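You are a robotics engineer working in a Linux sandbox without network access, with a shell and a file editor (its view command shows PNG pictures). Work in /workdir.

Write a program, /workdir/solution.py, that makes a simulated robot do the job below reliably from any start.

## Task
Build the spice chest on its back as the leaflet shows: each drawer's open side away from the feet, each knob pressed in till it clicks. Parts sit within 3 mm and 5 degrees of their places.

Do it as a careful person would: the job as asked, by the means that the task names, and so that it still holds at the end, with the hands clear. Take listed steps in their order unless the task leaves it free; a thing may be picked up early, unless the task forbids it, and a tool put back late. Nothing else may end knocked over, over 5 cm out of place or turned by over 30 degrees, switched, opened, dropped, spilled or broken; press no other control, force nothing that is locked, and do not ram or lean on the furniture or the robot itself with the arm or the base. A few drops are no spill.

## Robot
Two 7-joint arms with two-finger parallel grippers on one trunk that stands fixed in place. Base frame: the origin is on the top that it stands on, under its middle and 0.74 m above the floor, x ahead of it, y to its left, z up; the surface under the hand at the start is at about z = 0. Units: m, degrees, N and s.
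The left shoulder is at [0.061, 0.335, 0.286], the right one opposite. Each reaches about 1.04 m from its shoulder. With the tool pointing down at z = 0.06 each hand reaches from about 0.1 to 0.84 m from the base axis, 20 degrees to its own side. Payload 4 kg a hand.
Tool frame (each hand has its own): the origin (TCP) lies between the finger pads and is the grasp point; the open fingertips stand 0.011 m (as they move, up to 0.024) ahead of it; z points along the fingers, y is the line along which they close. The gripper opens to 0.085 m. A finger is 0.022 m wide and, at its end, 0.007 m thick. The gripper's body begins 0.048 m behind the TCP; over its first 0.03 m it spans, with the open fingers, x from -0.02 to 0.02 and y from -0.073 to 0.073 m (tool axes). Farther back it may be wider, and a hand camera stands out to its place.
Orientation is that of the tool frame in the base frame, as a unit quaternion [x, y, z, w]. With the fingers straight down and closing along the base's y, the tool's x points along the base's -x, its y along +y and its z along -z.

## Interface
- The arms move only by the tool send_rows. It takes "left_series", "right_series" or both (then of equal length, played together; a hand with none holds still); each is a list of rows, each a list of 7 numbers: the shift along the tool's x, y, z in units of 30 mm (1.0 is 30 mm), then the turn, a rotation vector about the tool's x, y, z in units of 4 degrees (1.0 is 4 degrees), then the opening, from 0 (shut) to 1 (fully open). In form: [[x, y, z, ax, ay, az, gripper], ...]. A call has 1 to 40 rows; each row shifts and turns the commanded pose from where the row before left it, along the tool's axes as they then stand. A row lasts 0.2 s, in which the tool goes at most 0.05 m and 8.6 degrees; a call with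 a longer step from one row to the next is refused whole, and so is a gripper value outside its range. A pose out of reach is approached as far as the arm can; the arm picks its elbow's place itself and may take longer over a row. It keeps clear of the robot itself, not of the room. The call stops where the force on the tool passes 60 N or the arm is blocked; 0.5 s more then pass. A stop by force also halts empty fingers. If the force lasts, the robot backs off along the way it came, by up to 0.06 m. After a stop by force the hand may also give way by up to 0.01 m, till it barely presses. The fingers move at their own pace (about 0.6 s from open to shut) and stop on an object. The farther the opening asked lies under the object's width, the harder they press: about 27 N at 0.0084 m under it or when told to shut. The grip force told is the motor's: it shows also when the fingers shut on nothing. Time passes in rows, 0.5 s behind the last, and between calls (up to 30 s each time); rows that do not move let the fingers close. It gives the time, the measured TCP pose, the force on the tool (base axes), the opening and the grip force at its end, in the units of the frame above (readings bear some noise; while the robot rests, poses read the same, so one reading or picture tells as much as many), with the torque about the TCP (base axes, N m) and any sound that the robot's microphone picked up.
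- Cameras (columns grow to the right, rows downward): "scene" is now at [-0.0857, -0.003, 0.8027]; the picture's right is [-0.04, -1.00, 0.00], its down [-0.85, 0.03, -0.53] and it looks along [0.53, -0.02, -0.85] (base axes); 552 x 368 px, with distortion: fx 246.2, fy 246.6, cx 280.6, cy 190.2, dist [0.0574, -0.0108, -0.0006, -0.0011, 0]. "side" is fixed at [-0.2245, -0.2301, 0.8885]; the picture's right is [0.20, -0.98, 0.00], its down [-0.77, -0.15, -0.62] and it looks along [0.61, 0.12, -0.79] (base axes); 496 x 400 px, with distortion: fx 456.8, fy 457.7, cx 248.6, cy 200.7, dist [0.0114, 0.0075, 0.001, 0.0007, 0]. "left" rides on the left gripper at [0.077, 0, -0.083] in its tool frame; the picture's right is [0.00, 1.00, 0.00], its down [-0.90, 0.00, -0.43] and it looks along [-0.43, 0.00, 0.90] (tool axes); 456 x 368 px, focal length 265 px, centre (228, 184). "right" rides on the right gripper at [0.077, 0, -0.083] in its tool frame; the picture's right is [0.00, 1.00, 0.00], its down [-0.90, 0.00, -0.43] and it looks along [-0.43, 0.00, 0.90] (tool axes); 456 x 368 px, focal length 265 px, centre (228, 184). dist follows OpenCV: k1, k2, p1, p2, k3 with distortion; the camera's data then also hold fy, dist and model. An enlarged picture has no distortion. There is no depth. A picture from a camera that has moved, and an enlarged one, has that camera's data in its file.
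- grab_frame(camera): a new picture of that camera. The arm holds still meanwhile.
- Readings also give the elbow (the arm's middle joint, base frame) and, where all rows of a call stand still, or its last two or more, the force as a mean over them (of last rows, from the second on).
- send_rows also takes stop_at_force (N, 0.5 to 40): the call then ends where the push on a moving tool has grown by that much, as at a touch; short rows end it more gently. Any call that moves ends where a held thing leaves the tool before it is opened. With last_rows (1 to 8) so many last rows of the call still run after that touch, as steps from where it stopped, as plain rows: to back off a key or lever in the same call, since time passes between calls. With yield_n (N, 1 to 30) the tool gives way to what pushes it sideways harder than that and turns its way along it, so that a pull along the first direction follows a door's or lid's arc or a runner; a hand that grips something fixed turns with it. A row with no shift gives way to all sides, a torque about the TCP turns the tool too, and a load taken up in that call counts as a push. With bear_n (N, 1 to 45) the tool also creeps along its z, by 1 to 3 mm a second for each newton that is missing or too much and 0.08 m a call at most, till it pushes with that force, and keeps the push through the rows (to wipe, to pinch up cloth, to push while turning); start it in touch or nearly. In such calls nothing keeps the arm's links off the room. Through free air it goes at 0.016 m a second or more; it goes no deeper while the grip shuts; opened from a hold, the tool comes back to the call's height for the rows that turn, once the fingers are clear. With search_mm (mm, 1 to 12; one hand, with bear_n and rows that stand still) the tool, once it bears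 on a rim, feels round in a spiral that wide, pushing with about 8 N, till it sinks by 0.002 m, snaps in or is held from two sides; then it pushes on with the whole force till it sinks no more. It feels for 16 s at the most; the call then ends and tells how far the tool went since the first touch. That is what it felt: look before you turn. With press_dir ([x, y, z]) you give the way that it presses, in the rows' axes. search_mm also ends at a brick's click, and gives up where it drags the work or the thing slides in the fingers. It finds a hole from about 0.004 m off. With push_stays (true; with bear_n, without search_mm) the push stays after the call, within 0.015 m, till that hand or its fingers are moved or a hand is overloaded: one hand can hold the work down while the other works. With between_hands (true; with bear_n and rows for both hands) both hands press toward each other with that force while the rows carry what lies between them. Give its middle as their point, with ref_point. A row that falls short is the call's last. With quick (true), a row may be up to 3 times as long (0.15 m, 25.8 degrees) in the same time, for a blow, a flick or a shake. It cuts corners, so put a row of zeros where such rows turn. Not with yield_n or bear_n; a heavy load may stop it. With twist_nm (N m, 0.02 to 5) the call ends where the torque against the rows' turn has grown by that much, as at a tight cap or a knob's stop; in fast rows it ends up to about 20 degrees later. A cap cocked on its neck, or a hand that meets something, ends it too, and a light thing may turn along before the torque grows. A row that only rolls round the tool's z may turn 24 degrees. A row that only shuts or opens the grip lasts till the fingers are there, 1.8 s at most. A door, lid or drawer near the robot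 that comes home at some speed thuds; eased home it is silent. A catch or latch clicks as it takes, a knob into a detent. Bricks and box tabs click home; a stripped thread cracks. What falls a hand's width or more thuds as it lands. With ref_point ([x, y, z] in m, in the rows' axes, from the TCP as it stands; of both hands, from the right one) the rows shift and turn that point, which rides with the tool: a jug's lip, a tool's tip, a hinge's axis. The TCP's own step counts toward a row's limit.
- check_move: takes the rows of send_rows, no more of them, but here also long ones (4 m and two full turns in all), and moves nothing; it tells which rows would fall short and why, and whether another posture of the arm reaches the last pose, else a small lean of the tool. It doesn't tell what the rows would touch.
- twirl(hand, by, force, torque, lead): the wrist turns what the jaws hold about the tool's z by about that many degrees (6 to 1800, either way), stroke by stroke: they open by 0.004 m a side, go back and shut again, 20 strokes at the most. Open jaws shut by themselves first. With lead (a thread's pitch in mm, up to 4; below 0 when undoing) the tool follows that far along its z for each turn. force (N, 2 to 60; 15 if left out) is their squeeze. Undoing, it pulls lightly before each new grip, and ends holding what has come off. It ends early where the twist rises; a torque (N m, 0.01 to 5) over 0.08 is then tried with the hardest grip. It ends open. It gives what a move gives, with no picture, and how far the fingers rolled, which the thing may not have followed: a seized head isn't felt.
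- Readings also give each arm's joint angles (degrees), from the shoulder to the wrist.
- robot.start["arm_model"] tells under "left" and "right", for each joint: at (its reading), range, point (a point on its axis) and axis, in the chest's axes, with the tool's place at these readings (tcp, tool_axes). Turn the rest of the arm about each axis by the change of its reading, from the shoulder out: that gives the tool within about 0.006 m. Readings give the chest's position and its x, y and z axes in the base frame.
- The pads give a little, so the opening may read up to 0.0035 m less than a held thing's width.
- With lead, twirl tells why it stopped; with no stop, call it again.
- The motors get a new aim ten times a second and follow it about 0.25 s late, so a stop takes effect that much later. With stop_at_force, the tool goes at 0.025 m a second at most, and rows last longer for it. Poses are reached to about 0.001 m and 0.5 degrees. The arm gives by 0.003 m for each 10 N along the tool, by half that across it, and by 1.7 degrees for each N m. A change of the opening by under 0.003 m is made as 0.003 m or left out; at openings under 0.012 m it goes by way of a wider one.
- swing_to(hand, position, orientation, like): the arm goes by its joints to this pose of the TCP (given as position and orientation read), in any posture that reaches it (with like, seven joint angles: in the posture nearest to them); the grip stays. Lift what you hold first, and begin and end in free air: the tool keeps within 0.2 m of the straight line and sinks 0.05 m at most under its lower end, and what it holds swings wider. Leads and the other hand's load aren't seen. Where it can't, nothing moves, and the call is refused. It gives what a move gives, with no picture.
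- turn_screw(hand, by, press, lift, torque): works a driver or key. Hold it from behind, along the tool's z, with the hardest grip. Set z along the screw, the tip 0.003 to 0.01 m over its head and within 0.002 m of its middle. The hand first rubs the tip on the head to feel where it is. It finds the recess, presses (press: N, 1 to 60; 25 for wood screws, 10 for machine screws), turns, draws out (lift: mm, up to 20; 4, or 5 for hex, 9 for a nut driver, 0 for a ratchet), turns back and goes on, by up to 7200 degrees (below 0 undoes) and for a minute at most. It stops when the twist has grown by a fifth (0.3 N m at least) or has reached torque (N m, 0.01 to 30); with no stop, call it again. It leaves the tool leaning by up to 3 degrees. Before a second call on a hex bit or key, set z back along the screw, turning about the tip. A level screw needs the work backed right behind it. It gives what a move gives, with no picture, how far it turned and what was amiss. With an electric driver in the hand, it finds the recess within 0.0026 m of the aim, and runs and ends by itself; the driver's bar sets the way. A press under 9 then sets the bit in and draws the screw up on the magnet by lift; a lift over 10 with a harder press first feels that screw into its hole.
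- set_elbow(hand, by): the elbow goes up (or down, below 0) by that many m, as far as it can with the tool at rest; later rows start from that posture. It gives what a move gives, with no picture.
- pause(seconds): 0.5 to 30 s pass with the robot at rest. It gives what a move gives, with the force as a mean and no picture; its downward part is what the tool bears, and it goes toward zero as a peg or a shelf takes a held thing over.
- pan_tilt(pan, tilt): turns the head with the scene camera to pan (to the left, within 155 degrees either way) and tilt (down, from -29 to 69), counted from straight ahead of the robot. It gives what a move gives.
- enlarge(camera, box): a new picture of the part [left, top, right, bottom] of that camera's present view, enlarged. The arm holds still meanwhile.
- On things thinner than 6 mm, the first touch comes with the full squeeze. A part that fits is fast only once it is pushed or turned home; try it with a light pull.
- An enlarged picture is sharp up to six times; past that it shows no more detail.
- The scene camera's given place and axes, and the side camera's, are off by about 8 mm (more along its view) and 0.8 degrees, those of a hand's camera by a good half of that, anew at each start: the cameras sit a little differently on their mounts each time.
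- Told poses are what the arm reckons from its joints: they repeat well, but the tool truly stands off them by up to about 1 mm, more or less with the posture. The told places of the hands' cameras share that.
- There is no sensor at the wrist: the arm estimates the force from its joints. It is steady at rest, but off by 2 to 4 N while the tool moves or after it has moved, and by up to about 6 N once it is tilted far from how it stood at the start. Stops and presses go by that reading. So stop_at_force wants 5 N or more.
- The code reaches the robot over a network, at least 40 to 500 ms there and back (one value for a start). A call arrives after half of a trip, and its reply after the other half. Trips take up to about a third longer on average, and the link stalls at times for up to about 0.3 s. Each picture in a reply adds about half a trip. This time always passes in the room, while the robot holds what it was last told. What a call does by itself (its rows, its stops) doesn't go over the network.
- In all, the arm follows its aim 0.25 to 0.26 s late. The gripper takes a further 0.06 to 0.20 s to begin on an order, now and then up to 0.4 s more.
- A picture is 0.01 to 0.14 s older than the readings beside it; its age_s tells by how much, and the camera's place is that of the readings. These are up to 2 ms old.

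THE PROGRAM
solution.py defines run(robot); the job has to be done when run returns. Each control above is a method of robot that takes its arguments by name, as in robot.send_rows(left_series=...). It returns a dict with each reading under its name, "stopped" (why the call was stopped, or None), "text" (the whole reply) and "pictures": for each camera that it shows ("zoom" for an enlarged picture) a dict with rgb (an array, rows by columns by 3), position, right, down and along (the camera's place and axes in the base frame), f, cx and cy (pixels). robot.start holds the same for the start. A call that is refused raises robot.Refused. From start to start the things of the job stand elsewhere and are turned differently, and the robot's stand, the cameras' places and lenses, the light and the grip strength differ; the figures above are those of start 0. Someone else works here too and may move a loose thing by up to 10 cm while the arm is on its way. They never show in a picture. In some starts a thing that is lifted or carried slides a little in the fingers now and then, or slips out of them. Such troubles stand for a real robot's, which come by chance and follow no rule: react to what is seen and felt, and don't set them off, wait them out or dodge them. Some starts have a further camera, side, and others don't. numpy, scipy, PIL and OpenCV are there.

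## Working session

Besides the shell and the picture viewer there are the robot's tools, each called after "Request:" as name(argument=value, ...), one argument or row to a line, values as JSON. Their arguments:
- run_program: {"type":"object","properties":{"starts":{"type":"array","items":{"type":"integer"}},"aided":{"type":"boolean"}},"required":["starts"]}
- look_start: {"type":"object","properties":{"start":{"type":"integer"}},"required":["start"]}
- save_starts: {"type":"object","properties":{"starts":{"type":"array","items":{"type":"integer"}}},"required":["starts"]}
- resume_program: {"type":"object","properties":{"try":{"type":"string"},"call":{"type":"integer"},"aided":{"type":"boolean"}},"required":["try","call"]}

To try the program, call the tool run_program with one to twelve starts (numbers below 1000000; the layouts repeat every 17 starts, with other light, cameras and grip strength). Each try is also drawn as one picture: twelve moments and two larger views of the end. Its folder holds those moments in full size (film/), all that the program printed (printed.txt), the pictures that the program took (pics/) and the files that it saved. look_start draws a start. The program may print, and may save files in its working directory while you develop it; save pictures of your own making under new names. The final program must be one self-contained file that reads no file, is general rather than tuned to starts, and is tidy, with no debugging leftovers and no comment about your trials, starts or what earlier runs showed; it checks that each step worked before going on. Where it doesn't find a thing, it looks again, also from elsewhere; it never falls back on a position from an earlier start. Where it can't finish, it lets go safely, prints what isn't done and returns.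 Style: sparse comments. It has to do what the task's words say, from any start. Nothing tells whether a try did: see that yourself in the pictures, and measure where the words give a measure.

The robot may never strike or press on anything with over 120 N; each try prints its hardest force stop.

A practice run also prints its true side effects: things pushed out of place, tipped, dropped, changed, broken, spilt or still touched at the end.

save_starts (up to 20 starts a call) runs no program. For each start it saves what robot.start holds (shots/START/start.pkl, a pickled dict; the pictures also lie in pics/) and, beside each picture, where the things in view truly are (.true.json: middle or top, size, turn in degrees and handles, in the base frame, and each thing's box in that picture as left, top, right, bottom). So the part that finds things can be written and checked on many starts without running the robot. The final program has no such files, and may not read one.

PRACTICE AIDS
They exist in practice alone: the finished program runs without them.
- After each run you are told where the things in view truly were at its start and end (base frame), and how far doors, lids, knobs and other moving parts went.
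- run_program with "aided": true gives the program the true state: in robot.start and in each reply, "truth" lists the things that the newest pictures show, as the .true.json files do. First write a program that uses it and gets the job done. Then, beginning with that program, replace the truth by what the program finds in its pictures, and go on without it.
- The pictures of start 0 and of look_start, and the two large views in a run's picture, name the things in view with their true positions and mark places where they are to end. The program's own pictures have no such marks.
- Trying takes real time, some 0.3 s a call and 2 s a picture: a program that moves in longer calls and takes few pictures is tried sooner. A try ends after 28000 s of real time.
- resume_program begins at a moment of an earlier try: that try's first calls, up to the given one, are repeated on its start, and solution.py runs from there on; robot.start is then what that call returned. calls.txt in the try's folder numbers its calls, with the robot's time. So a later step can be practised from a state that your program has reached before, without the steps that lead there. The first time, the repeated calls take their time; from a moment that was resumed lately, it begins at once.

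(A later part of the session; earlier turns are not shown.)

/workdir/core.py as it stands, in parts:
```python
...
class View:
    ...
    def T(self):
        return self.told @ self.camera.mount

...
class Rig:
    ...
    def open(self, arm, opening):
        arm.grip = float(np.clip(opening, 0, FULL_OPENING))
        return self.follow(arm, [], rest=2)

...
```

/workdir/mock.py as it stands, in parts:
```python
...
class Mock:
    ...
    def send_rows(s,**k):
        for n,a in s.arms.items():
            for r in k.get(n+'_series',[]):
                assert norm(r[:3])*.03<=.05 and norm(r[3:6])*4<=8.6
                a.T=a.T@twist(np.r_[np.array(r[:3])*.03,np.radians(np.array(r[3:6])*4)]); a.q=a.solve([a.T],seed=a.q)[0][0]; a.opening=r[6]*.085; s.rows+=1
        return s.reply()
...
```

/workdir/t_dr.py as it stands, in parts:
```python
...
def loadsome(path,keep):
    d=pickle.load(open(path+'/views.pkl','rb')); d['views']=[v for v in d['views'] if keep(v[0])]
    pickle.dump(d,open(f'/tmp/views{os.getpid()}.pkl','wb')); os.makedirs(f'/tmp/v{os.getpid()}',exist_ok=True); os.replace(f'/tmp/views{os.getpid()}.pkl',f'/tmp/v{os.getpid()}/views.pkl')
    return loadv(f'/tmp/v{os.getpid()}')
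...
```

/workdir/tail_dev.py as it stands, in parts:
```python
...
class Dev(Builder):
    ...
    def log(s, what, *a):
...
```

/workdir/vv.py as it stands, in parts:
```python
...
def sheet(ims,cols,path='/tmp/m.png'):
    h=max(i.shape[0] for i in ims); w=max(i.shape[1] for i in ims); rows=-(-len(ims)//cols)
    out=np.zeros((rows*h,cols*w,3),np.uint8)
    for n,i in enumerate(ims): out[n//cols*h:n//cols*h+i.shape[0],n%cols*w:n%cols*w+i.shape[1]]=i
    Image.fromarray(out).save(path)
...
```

View /workdir/runs/029_start40/film.png

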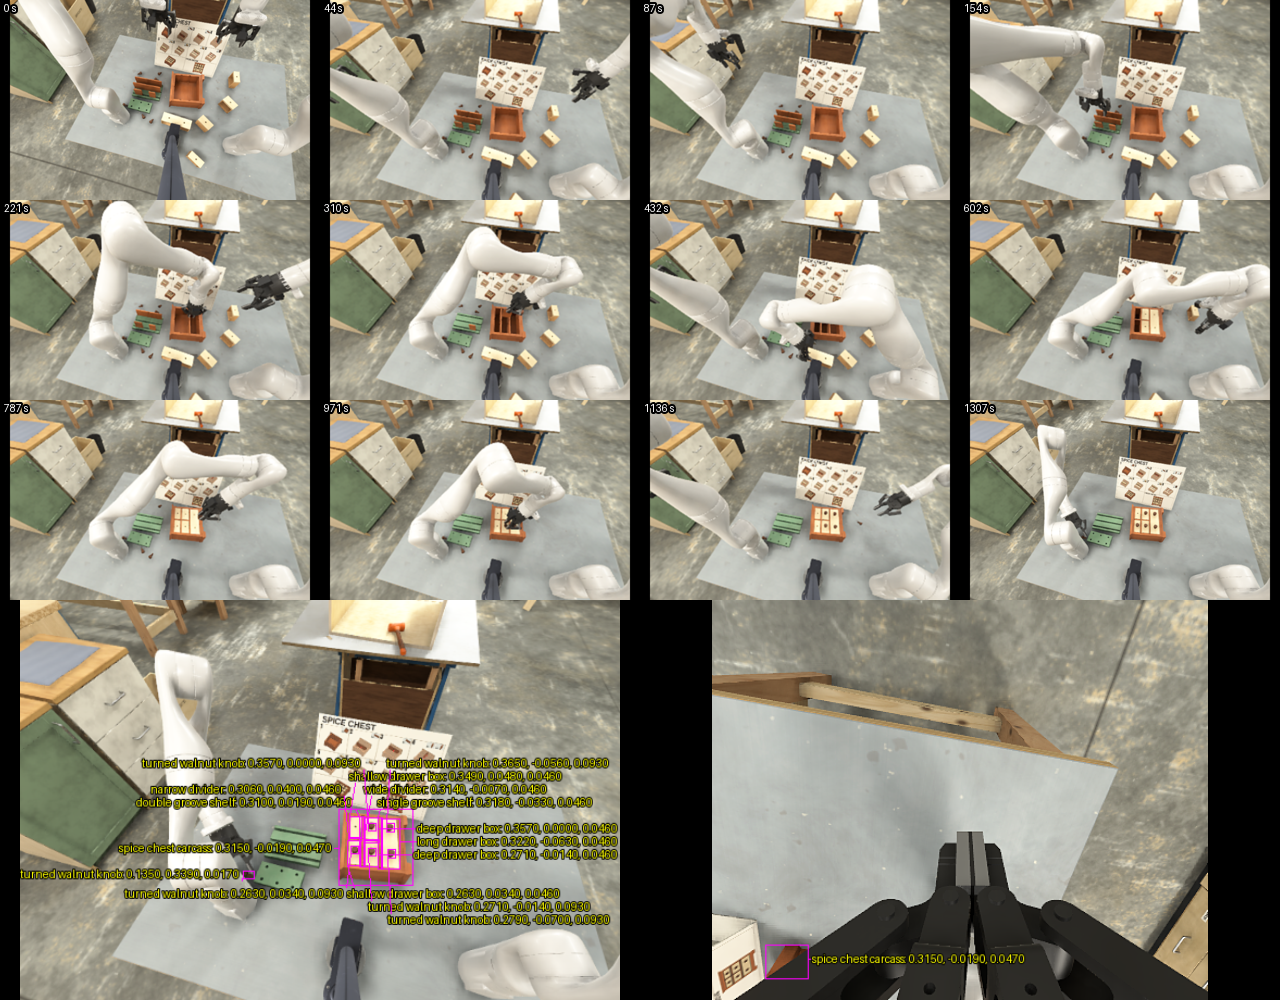

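```bash
cd /workdir && awk '/step 14/,0' runs/029_start40/log.txt | head -40 | cut -c1-330; sed -n 568,600p runs/029_start40/calls.txt | cut -c1-400; awk '/step 13/,/step 14/' runs/029_start40/log.txt | head -20 | cut -c1-330
```

```text
[568 1191s] step 14
[568 1191s] plan knob left 7.2856 0.5 stopover 
[577 1218s] sight 0.95 0.0 [-0.28 -0.15  0.42  2.26 -1.84  2.79]
[578 1220s] near 0 [-0.01  0.25 -0.37] [-0.24 -0.12  0.32]
[580 1224s] grip 0.0249 0.0277 [-0.26 -0.2   0.61  0.16  0.25 -0.14]
[583 1227s] TROUBLE the left arm fell short
[589 1232s] TROUBLE no hand can take a knob to its place
[595 1240s] TROUBLE no hand can take a knob to its place
[601 1248s] TROUBLE no hand can take a knob to its place
[607 1256s] TROUBLE no hand can take a knob to its place
[613 1265s] TROUBLE no hand can take a knob to its place
[619 1273s] TROUBLE no hand can take a knob to its place
[625 1281s] TROUBLE no hand can take a knob to its place
[631 1290s] TROUBLE no hand can take a knob to its place
[637 1298s] TROUBLE no hand can take a knob to its place
Traceback (most recent call last):
  File "solution.py", line 2441, in run
    b.prepare(); b.finish(0)
                 ~~~~~~~~^^^
  File "solution.py", line 2384, in finish
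    s.log('step', n); s.install(shape, seat)
                      ~~~~~~~~~^^^^^^^^^^^^^
  File "solution.py", line 2341, in install
    raise Trouble(f'a {shape.name} is not in its place' + ''.join(f': {last}' for last in troubles[-1:]))
<run_path>.Trouble: a knob is not in its place: no hand can take a knob to its place
calibration [array([ 1.59,  1.5 ,  8.23,  0.17, -0.06,  0.31]), array([-4.09,  1.88, -3.34,  0.45, -0.06, -0.38]), array([ 0.5 , -8.53, -1.34,  0.56, -0.7 ,  0.38])]
568 1190.8 s send_rows
569 1198.6 s send_rows
570 1202.1 s send_rows
571 1205.5 s send_rows
572 1208.8 s swing_to
573 1212.6 s send_rows
574 1216.2 s send_rows
575 1217.7 s send_rows
576 1218.5 s send_rows
577 1218.7 s enlarge
578 1220.2 s send_rows
579 1222.7 s send_rows
580 1224.1 s send_rows
581 1225.0 s send_rows
582 1225.8 s send_rows
583 1226.6 s send_rows
584 1227.5 s send_rows
585 1228.3 s send_rows
586 1229.2 s send_rows
587 1230.0 s send_rows
588 1230.8 s send_rows
589 1231.7 s send_rows
590 1236.2 s send_rows
591 1237.0 s send_rows
592 1237.8 s send_rows
593 1238.7 s send_rows
594 1239.5 s send_rows
595 1240.4 s send_rows
596 1244.3 s send_rows
597 1245.1 s send_rows
598 1245.9 s send_rows
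599 1246.8 s send_rows
600 1247.6 s send_rows
[501 1041s] step 13
[501 1041s] plan knob left 6.184 1.0 stopover 
[501 1041s] route left NONE [43. 27. -7. 98.  4. 55.  9.] [157.  46.  35. 131.  -2.  48.  36.] [0.36 0.   0.17] [0.04]
[502 1048s] route left NONE [42. 23. -7. 93.  3. 65. 10.] [157.  46.  35. 131.  -2.  48.  36.] [0.36 0.   0.23] [0.1]
[503 1053s] route left NONE [ 48.  57.  -3.  51.   2. 111.   1.] [157.  46.  35. 131.  -2.  48.  36.] [ 0.37 -0.01  0.18] [0.04]
[506 1059s] TROUBLE the left arm fell short
[507 1060s] plan knob left 6.8126 1.0 stopover 
[512 1073s] sight 1.0 0.0 [-0.64  0.34  0.27  0.86  0.88 -0.16]
[513 1075s] near 0 [-0.01  0.08 -0.17] [ 0.02 -0.03  0.2 ]
[515 1079s] grip 0.0207 0.0309 [ 0.32 -0.22  0.09  0.16  0.1  -0.23]
[522 1096s] set down [-0.15 -0.1  -1.39] [0.6 0.3 1.8]
[524 1099s] plan knob right 0.0 1.0  
[537 1138s] sight 1.0 0.0 [  2.81   4.63 -15.13 -58.85   1.   -13.04]
[537 1138s] plan knob right 2.1333 1.0  
[542 1148s] sight 1.0 0.0 [ 0.24 -0.38  0.04  0.01 -0.22 -0.12]
[543 1150s] near 0 [-0.1   0.41 -0.17] [ 0.08  0.03 -0.09]
[545 1154s] grip 0.0195 0.02 [ 0.2   0.62  0.65 -0.11  0.02  0.23]
[552 1166s] hold 1 1.0 [ 0.85 -0.17 -0.23  0.85 -6.52 -0.  ] 1.0
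[553 1166s] hole 1.0 [-1.06  0.93  0.44] 1.0
[553 1166s] mouth [262.29  34.28  86.  ]
```

```bash
cd /workdir && awk '/step 14/,0' runs/029_start43/log.txt | sed -n 1,110p | cut -c1-220
```

```text
[709 1595s] step 14
[709 1595s] plan knob left 2.1333 1.0  
[714 1605s] sight 0.4809 0.0 [ -0.16   0.18   1.35 -11.54  -0.66  -1.31]
[714 1605s] TROUBLE a knob is not where it was
[736 1666s] review [ 0.19 -0.21  0.01] knob
[736 1666s] retrace rack 0.7046 True
[736 1666s] block 0.7245 [ 255.28 -145.25    8.81]
[736 1666s] plan knob right 0.35 1.0  
[744 1690s] sight 0.7685 0.0 [-0.17 -1.23 -0.3  28.75 -2.75  5.22]
[744 1690s] plan knob right 2.1333 1.0  
[748 1697s] sight 0.4459 0.0882 [-0.02 -0.31  0.68  3.57 -0.66  1.44]
[748 1697s] TROUBLE a knob is not where it was
[767 1742s] review [ 0.2  -0.2   0.01] knob
[767 1742s] retrace rack 0.9008 True
[767 1742s] block 0.9849 [ 255.78 -144.65    8.36]
[767 1742s] plan knob right 0.35 1.0  
[775 1765s] sight 0.7513 0.0 [-0.31 -1.37 -0.05 30.38 -0.08  6.05]
[775 1765s] plan knob right 2.1333 1.0  
[779 1773s] sight 0.5084 0.0156 [-0.23 -0.57  1.09  4.31 -0.15  0.94]
[779 1773s] TROUBLE a knob is not where it was
[798 1817s] review [ 0.2  -0.2   0.01] knob
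[798 1817s] retrace rack 0.9203 True
[798 1817s] block 0.9728 [ 255.72 -144.65    8.39]
[798 1817s] plan knob right 0.35 1.0  
[806 1840s] sight 0.7732 0.0 [-0.32 -1.4  -0.62 30.15 -1.45  5.99]
[806 1840s] plan knob right 2.1333 1.0  
[810 1849s] sight 0.4545 0.0184 [-0.24 -0.05  1.12  2.85  0.36  0.95]
[810 1849s] TROUBLE a knob is not where it was
[829 1894s] review [ 0.2  -0.2   0.01] knob
[829 1894s] retrace rack 0.9407 True
[829 1894s] block 0.9818 [ 255.75 -144.64    8.37]
[829 1894s] plan knob right 0.0 1.0  
[835 1909s] sight 0.76 0.0 [ -0.03   1.41  -1.06 -39.57   5.72 -13.2 ]
[835 1909s] plan knob right 5.184 1.0 stopover 
[841 1925s] sight 0.7368 0.0 [-0.4   0.14 -0.52  8.15  1.77  2.9 ]
[841 1925s] plan knob left 5.3878 1.0 stopover 
[852 1962s] sight 0.7 0.0294 [ 0.53  0.79 -0.82 -0.32 -0.05 -0.  ]
[853 1964s] near 0 [ 0.53 -0.46  0.1 ] [-0.19 -0.17  0.03]
[855 1968s] grip 0.02 0.02 [-0.2  -0.41 -0.23  0.1   0.32  0.02]
[861 1983s] set down [ 0.66 -0.2  -1.33] [ 0.9  1.4 -0.6]
[863 1986s] plan knob left 0.4 1.0  
[869 2002s] sight 0.7368 0.0 [  0.2   -0.45  -2.35 -13.65   5.16  -2.  ]
[869 2002s] plan knob right 0.8 1.0  
[882 2046s] sight 0.4956 0.0 [-0.33 -0.97 -0.15 -4.79  0.9  -1.19]
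[882 2046s] TROUBLE a knob is not where it was
[908 2108s] review [0.46 0.1  0.01] knob
[908 2108s] retrace rack 0.73 True
[908 2108s] retrace carcass 0.7713 True
[908 2108s] block 0.8571 [ 255.92 -147.57    8.79]
[908 2108s] plan knob left 4.0 1.0 stopover 
[912 2121s] sight 0.7723 0.0 [ -0.28   0.24   0.72 -26.74  -1.3   -5.08]
[912 2121s] plan knob left 4.0 1.0 stopover 
[916 2130s] sight 0.7451 0.0 [ -0.01   0.53   0.01 -13.09  -4.65  -1.91]
[916 2130s] plan knob left 4.0 1.0 stopover 
[920 2139s] sight 0.8389 0.0 [-0.03  0.05 -0.22 -5.02 -2.91 -0.31]
[921 2142s] near 0 [ 0.07 -0.01 -0.13] [ 0.03  0.   -0.2 ]
[923 2146s] grip 0.0195 0.02 [-0.07  0.19  0.11  0.03  0.   -0.2 ]
  call 930 send_rows stopped in row 14 (left hand): the force on the tool changed by as much as was asked; the commanded pose now lies on the row's line, as far along as the tool got
[930 2162s] set down [ 1.   -1.    0.88] [0.8 0.7 1.8]
[932 2165s] plan knob right 0.35 1.0  
[944 2202s] sight 0.6828 0.0 [-0.66 -2.24  1.99 -0.32 -1.07 -0.32]
[945 2204s] near 0 [-0.08  0.51  0.06] [-0.05 -0.27 -0.03]
[947 2209s] grip 0.0195 0.02 [-0.2  -0.06 -0.31  0.05  0.14  0.26]
[953 2221s] hold 1 0.6316 [-0.61 -0.09  0.87 -0.01  0.69 -0.  ] 0.6316
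[954 2221s] hole 1.0 [0.15 0.11 1.03] 1.0
[954 2221s] mouth [501.67 -51.23  86.  ]
[957 2225s] hold 1 0.6624 [ 0.36 -0.26  0.35 -0.13 -1.04 -0.  ] 0.6624
[957 2225s] hole 1.0 [ 0.56  0.02 -0.04] 1.0
[957 2225s] mouth [501.39 -51.56  85.35]
[958 2227s] near 0 [ 0.18 -0.16  0.14] [-0.26  0.09 -0.13]
[959 2230s] down -6.7189 [-0.8  0.3 -0.4]
[965 2239s] near 0 [ 0.11 -0.17 -0.12] [-0.03  0.11  0.  ]
[966 2244s] thumb [ 0.64  0.46 -3.48] [-2.7 -3.5 15.2] 
[971 2250s] near 0 [-0.54 -0.56  0.08] [0. 0. 0.]
[972 2255s] thumb [ 0.64  0.36 -3.58] [-3.4 -1.5 13.5] 
[977 2262s] near 0 [-0.24  0.44  0.18] [-0.  0. -0.]
[978 2266s] thumb [ 1.04  0.36 -3.48] [-3.1 -1.1 13.5] 
[995 2298s] review [ 0.5  -0.05  0.09] knob
[995 2298s] retrace carcass 0.7706 True
[995 2298s] block 0.9661 [ 255.9  -144.8     8.54]
[995 2298s] seek knob ([477.0, -13.0, 9.0], -82, 90) 0.6905 0.0 0.0294
[1065 2491s] review [0.66 0.43 0.02] knob
[1065 2491s] block 0.0 None
[1065 2491s] seek knob ([497.0, 582.0, 23.0], 69, 90) 0.6364 0.0 0.3529
[1084 2542s] review [0.26 0.42 0.02] knob
[1084 2542s] block 0.0 None
[1084 2542s] seek knob ([102.0, 327.0, 13.0], 94, 126) 0.4551 1.0 2.2647
[1113 2622s] review [ 0.04 -0.47  0.02] knob
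[1113 2622s] block 0.0 None
[1113 2622s] seek knob ([42.0, -317.0, 23.0], -97, 90) 0.0 0.0 0.0
[1132 2670s] review [0.44 0.49 0.02] knob
[1132 2670s] block 0.0 None
[1132 2670s] seek knob ([207.0, 551.0, 31.0], 165, 116) 0.3628 0.0212 2.5882
[1137 2692s] TROUBLE a knob is not to be found
[1158 2741s] review [ 0.5  -0.05  0.09] knob
[1158 2741s] retrace carcass 0.8112 True
[1158 2741s] block 0.9858 [ 255.99 -146.92    8.88]
[1158 2741s] seek knob ([657.0, -76.0, 24.0], -160, 91) 0.68 0.0 0.0
[1218 2900s] review [0.66 0.43 0.02] knob
[1218 2900s] block 0.0 None
[1218 2900s] seek knob ([496.0, 581.0, 2.0], -9, 89) 0.4507 0.0 0.0
[1238 2950s] review [0.26 0.42 0.02] knob
[1238 2950s] block 0.0 None
[1238 2950s] seek knob ([101.0, 348.0, 6.0], 154, 147) 0.5011 1.0 2.9706
[1267 3030s] review [ 0.05 -0.47  0.02] knob
[1267 3030s] block 0.0 None
[1267 3030s] seek knob ([53.0, -342.0, 13.0], -101, 114) 0.0 0.0 0.0
[1285 3076s] review [0.44 0.49 0.02] knob
[1285 3076s] block 0.0 None
[1285 3076s] seek knob ([281.0, 690.0, 32.0], 158, 50) 0.3684 0.0039 1.3824
```

```bash
cd /workdir && cat > t_k.py <<'E'
from t_dr import *
f=sys.argv[1]; tags=list(map(int,sys.argv[2:]))
d,cams,V=loadsome(f,lambda n:n in tags)
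sheet([v.rgb for v in V],3)
print([(v.tag,v.camera.name) for v in V])
E
python3 t_k.py runs/029_start43 714 744 748 852 944 953 957 983 987; awk '/step 13/,/step 14/' runs/029_start43/log.txt | cut -c1-200; awk '/step 11/,/step 12/' runs/029_start43/log.txt | cut -c1-200
```

```text
[(714, 'left'), (744, 'right'), (748, 'right'), (852, 'left'), (944, 'right'), (953, 'right'), (957, 'right')]
[630 1407s] step 13
[630 1407s] plan knob left 0.8 1.0  
[643 1446s] sight 1.0 0.0 [-0.7   0.2  -0.21  0.1  -1.22  0.18]
[645 1449s] near 1 [ 0.27  0.46 -0.92] [-0.23  0.26 -0.02]
[647 1453s] grip 0.0192 0.02 [ 0.31 -0.34  0.19 -0.08 -0.18  0.16]
  call 649 send_rows heard: thud stopped in row 8 (left hand): the held thing left the tool
[649 1457s] TROUBLE a knob slipped out of the left hand
[671 1511s] review [ 0.4  -0.19  0.14] knob
[671 1511s] retrace rack 0.8099 True
[671 1511s] retrace carcass 0.875 True
[671 1511s] block 0.9148 [ 254.93 -145.86    8.87]
[671 1511s] plan knob left 0.8 1.0  
[683 1549s] sight 1.0 0.0 [-0.82 -0.35 -0.15  0.14 -3.65 -0.34]
[687 1554s] near 3 [-0.53  0.33  0.25] [ 0.23  0.21 -0.16]
[689 1559s] grip 0.0192 0.02 [ 0.92  0.27  0.8   0.1  -0.26  0.27]
[694 1568s] hold 1 0.9929 [-0.57  0.42  1.92  0.33 -1.25 -0.  ] 0.9929
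[695 1568s] hole 1.0 [-0.22 -0.4   0.25] 1.0
[695 1568s] mouth [ 506.15 -139.13   86.  ]
[698 1572s] hold 1 0.964 [ 0.04 -0.06  0.05  0.06 -0.15 -0.  ] 0.964
[698 1572s] hole 1.0 [ 1.03  0.78 -0.56] 1.0
[698 1572s] mouth [ 506.36 -138.9    85.74]
[699 1574s] near 0 [0.59 0.28 0.09] [-0.17  0.12 -0.08]
[700 1577s] down -6.958 [-0.6  1.3  3. ]
[706 1588s] near 0 [ 0.59 -0.   -0.02] [-0.21  0.14  0.  ]
  call 707 send_rows heard: snap
[707 1593s] thumb [ 1.02 -0.69  0.22] [-3.9  4.4 17.4] snap
[709 1595s] step 14
[544 1224s] step 11
[544 1224s] plan knob left 5.8126 1.0 stopover 
[549 1238s] sight 1.0 0.0 [-0.49  1.73  0.17 -0.33  1.58  0.96]
[550 1240s] near 0 [-0.12  0.04 -0.16] [ 0.17 -0.11  0.25]
[552 1244s] grip 0.0299 0.0309 [ 0.89 -0.38 -0.05  0.17 -0.11  0.25]
[558 1259s] set down [-0.   -1.   -1.13] [-0.4  1.6  0.3]
[560 1262s] plan knob left 0.4 1.0  
[566 1274s] sight 1.0 0.0 [ -1.27  13.35   4.52 -59.36   0.95 -13.08]
[566 1274s] plan knob right 0.0 1.0  
[577 1307s] sight 1.0 0.0 [-0.36  0.22  1.17 -0.51 -0.65 -0.2 ]
[578 1309s] near 0 [-0.06  0.3   0.1 ] [ 0.07  0.15 -0.01]
[580 1313s] grip 0.0192 0.02 [ 0.34 -0.23 -0.23  0.07  0.15 -0.01]
[586 1325s] hold 1 1.0 [ 0.9  -0.1  -0.54  0.41 -1.58  0.  ] 1.0
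[587 1325s] hole 1.0 [0.98 0.5  0.57] 1.0
[587 1325s] mouth [ 554.7  -136.03   86.  ]
[590 1329s] hold 1 1.0 [-0.19  0.16  0.04  0.03  0.   -0.  ] 1.0
[590 1329s] hole 1.0 [ 0.03  0.11 -0.26] 1.0
[590 1329s] mouth [ 554.41 -135.89   85.6 ]
[591 1330s] near 0 [ 0.17 -0.24  0.7 ] [ 0.12  0.24 -0.05]
[592 1333s] down -6.9404 [-0.9 -0.8  1.1]
[597 1341s] near 0 [-0.3   0.14  0.43] [0.23 0.   0.  ]
  call 598 send_rows heard: snap
[598 1346s] thumb [ 1.5   0.96 -0.23] [-3.8 -2.9 20.2] snap
[600 1349s] step 12
```

View /tmp/m.png

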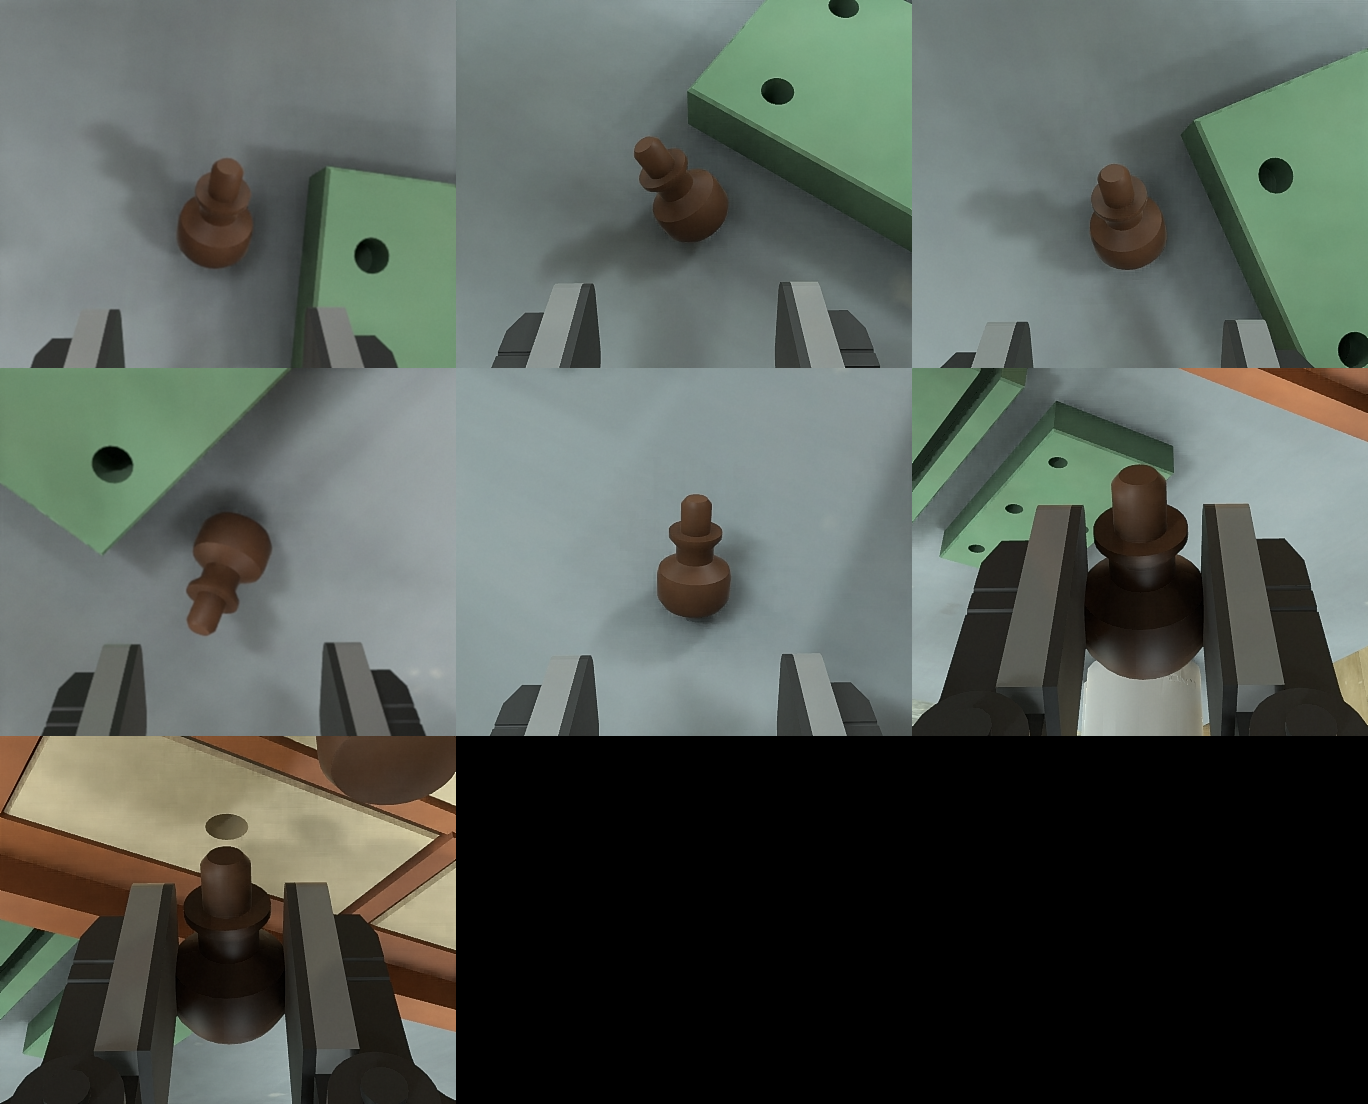

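```bash
cd /workdir && cat > solution.py <<'E'
import numpy as np
from scipy.spatial.transform import Rotation as R
def run(robot):
    s=robot.start; print(s['left_position'],s['left_joint angles'],s['left_orientation'])
    M=R.from_quat(s['left_orientation']).as_matrix(); print(M.round(2))
    def rows(v,n): return [list(M.T@np.array(v)/0.03/n)+[0,0,0,0] for _ in range(n)]
    for name,v in (('up',(0,0,.045)),('back',-M[:,2]*.06),('mix',-M[:,2]*.03+(0,0,.03))):
        print(name,robot.check_move(left_series=rows(v,6))['text'][-700:])
    r=robot.send_rows(left_series=rows((0,0,.045),3)); print(r['text'])
E
```

```text
(no output)
```

Request:
resume_program(
  try="029_start40",
  call=580,
)

```text
start 40: the program ran to its end; ended at 1226 s after 4 calls; force stops 0; side effects: sc knob3 is still touched; picture: runs/030_start40/film.png
truly, at the start (base frame, m): spice chest carcass middle [0.315, -0.019, 0.047], turned 9.0 degrees; single groove shelf middle [0.27, 0.228, 0.046], turned -87.0 degrees; double groove shelf middle [0.312, 0.23, 0.046], turned -87.0 degrees; wide divider middle [0.226, 0.271, 0.046], turned -87.0 degrees; narrow divider middle [0.23, 0.181, 0.046], turned -87.0 degrees; long drawer box middle [0.101, -0.001, 0.04], turned 86.0 degrees; deep drawer box middle [0.285, -0.277, 0.04], turned 51.0 degrees; deep drawer box middle [0.132, -0.158, 0.04], turned -125.0 degrees; shallow drawer box middle [-0.066, -0.137, 0.04], turned 62.0 degrees; shallow drawer box middle [0.468, -0.301, 0.04], turned 8.0 degrees; turned walnut knob middle [0.422, 0.186, 0.008], turned -84.0 degrees; turned walnut knob middle [0.093, 0.203, 0.008], turned -7.0 degrees; turned walnut knob middle [0.135, 0.339, 0.008], turned 38.0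 degrees; turned walnut knob middle [0.385, 0.324, 0.008], turned 71.0 degrees; turned walnut knob middle [0.078, 0.144, 0.008], turned -73.0 degrees; turned walnut knob middle [0.368, 0.194, 0.008], turned -147.0 degrees
truly, at the end (base frame, m): spice chest carcass middle [0.315, -0.019, 0.047], turned 9.0 degrees; single groove shelf middle [0.318, -0.033, 0.046], turned 9.0 degrees; double groove shelf middle [0.31, 0.019, 0.046], turned 9.0 degrees; wide divider middle [0.314, -0.007, 0.046], turned -81.0 degrees; narrow divider middle [0.306, 0.04, 0.046], turned 100.0 degrees; long drawer box middle [0.322, -0.063, 0.046], turned 9.0 degrees; deep drawer box middle [0.357, 0.0, 0.046], turned 9.0 degrees; deep drawer box middle [0.271, -0.014, 0.046], turned 9.0 degrees; shallow drawer box middle [0.263, 0.034, 0.046], turned 9.0 degrees; shallow drawer box middle [0.349, 0.048, 0.046], turned 9.0 degrees; turned walnut knob middle [0.365, -0.056, 0.093], turned 25.0 degrees; turned walnut knob middle [0.263, 0.034, 0.093], turned 153.0 degrees; turned walnut knob middle [0.135, 0.338, 0.017], turned 29.0 degrees; turned walnut knob middle [0.357, 0.0, 0.093], turned -66.0 degrees; turned walnut knob middle [0.271, -0.014, 0.093], turned -81.0 degrees; turned walnut knob middle [0.279, -0.07, 0.093], turned -82.0 degrees
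[0.1429, 0.3519, 0.0229] [-23.5, 63.4, 23.8, 124.5, -26.0, 62.0, -155.7] [-0.367, 0.784, -0.207, -0.455]
[[-0.32 -0.76 -0.56]
 [-0.39  0.64 -0.66]
 [ 0.87  0.01 -0.5 ]]
up left hand would fall short: row 2, 3, 4, 5, 6 (row 2: the arm would meet the robot's body; short by 0.007 m and 0.0 degrees; no clear posture reaches the last pose from here)
back every row is in reach
mix every row is in reach
clock: 1225.4
left_position: [0.1427, 0.3521, 0.0314]
left_orientation: [-0.367, 0.785, -0.206, -0.455]
left_force: [-1.7, 0.1, -0.3]
left_torque: [-0.33, -0.06, 0.09]
left_opening: 0.0249
left_finger_force: 40.5
left_joint angles: [-23.1, 62.0, 24.4, 125.0, -25.4, 62.8, -155.9]
left_elbow: [0.401, 0.4821, 0.4808]
left hand out of reach, approached as far as the arm can: row 1 (row 1: the arm would meet the robot's body; short by 0.007 m and 0.0 degrees)
right_position: [0.1203, -0.6699, 0.3697]
right_orientation: [0.766, -0.643, 0.001, 0.001]
right_force: [0.8, 0.9, 1.5]
right_torque: [-0.18, 0.0, -0.05]
right_opening: 0.0
right_finger_force: 31.9
right_joint angles: [-74.5, 4.1, 6.2, 90.7, -0.4, 85.1, 0.8]
right_elbow: [0.0631, -0.3609, 0.7051]
left joints allow a turn about the tool's z of: [70.0, 0.0]
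chest position: [-0.0, 0.0002, 0.2857]
chest axes: [[1.0, 0.0, 0.0], [0.0, 1.0, 0.0], [0.0, 0.0, 1.0]]
head pan, tilt: [15.1, 56.1]
```

```bash
cd /workdir && python3 - <<'E'
import glob,re,numpy as np
S=[];H=[]
for f in sorted(glob.glob('runs/02[4-9]_*/log.txt')):
    step=-1
    for l in open(f):
        m=re.match(r'\[(\d+) \d+s\] (\w+) ?(.*)',l)
        if not m: continue
        if m[2]=='step': step=int(m[3])
        if step>8 and m[2]=='sight': S.append((float(m[3].split()[0]),f[5:-8],m[1],m[3].split()[1]))
        if step>8 and m[2]=='hold': H.append((float(m[3].split()[1]),f[5:-8],m[1],m[3][2:]))
print(len(S),len(H))
for x in sorted(S)[:32]: print(x)
print()
for x in sorted(H)[:16]: print(x)
E
python3 t_k.py runs/029_start43 $(seq 979 995); cat > /tmp/x.py <<'E'
E
```

```text
310 309
(0.0, '024_start4', '346', '0.0')
(0.0, '025_start11', '451', '0.0')
(0.0, '025_start12', '401', '0.0')
(0.0, '025_start12', '472', '0.0')
(0.0, '025_start12', '496', '0.0')
(0.0, '025_start14', '397', '0.0')
(0.0, '025_start15', '388', '0.0')
(0.0, '025_start15', '464', '0.0')
(0.0, '025_start15', '484', '0.1829')
(0.0, '025_start15', '533', '0.0')
(0.0, '025_start15', '555', '0.1176')
(0.0, '025_start16', '501', '0.0')
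(0.0, '025_start16', '634', '0.0')
(0.0, '025_start16', '655', '0.0')
(0.0, '025_start16', '676', '0.579')
(0.0, '025_start16', '746', '0.1471')
(0.0366, '026_start20', '699', '1.0')
(0.4459, '029_start43', '748', '0.0882')
(0.4545, '029_start43', '810', '0.0184')
(0.4809, '029_start43', '714', '0.0')
(0.4956, '029_start43', '882', '0.0')
(0.5084, '029_start43', '779', '0.0156')
(0.6429, '028_start39', '553', '0.0')
(0.6828, '029_start43', '944', '0.0')
(0.7, '029_start43', '852', '0.0294')
(0.7368, '029_start43', '841', '0.0')
(0.7368, '029_start43', '869', '0.0')
(0.7451, '029_start43', '916', '0.0')
(0.7513, '029_start43', '775', '0.0')
(0.76, '029_start43', '835', '0.0')
(0.7685, '029_start43', '744', '0.0')
(0.7723, '029_start43', '912', '0.0')

(0.6316, '029_start43', '953', '0.6316 [-0.61 -0.09  0.87 -0.01  0.69 -0.  ] 0.6316')
(0.6624, '029_start43', '957', '0.6624 [ 0.36 -0.26  0.35 -0.13 -1.04 -0.  ] 0.6624')
(0.8633, '025_start11', '505', '0.8633 [-1.12 -0.68  0.2  -1.46 -1.91  0.  ] 0.8633')
(0.8655, '028_start33', '483', '0.8655 [ 0.86 -0.01 -0.16 -0.39  2.06  0.  ] 0.8655')
(0.8848, '028_start33', '479', '0.8848 [ 1.2  -0.6  -0.46 -0.66 -0.33 -0.  ] 0.8848')
(0.9241, '029_start34', '549', '0.9241 [ 0.44 -0.07  0.13  0.13  0.61 -0.  ] 0.9241')
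(0.9444, '025_start11', '610', '0.9444 [ 1.84  0.07  0.16 -0.01  0.82  0.  ] 0.9444')
(0.9507, '029_start34', '545', '0.9507 [ 3.16 -0.06  0.02  0.21 -0.75  0.  ] 0.9507')
(0.9568, '025_start11', '606', '0.9568 [ 0.65  0.15  0.12  0.07 -0.98 -0.  ] 0.9568')
(0.9574, '029_start42', '610', '0.9574 [ 0.62  0.84 -0.08  1.25 -2.57 -0.  ] 0.9574')
(0.9578, '026_start19', '725', '0.9578 [ 0.74  0.52  1.27  0.69 -1.9   0.  ] 0.9578')
(0.9589, '028_start35', '566', '0.9589 [ 1.    0.01 -1.46  0.25 -1.34  0.  ] 0.9589')
(0.963, '025_start14', '555', '0.963 [0.02 0.15 0.21 0.09 0.08 0.  ] 0.963')
(0.964, '029_start43', '698', '0.964 [ 0.04 -0.06  0.05  0.06 -0.15 -0.  ] 0.964')
(0.9645, '029_start34', '555', '0.9645 [-3.2  -0.54 -0.53  0.35 -0.93 -0.  ] 0.9645')
(0.9665, '029_start37', '645', '0.9665 [ 0.22  0.03  0.02  0.04  0.04 -0.  ] 0.9665')
[(982, 'right'), (986, 'right'), (988, 'right'), (992, 'right'), (995, 'right')]
```

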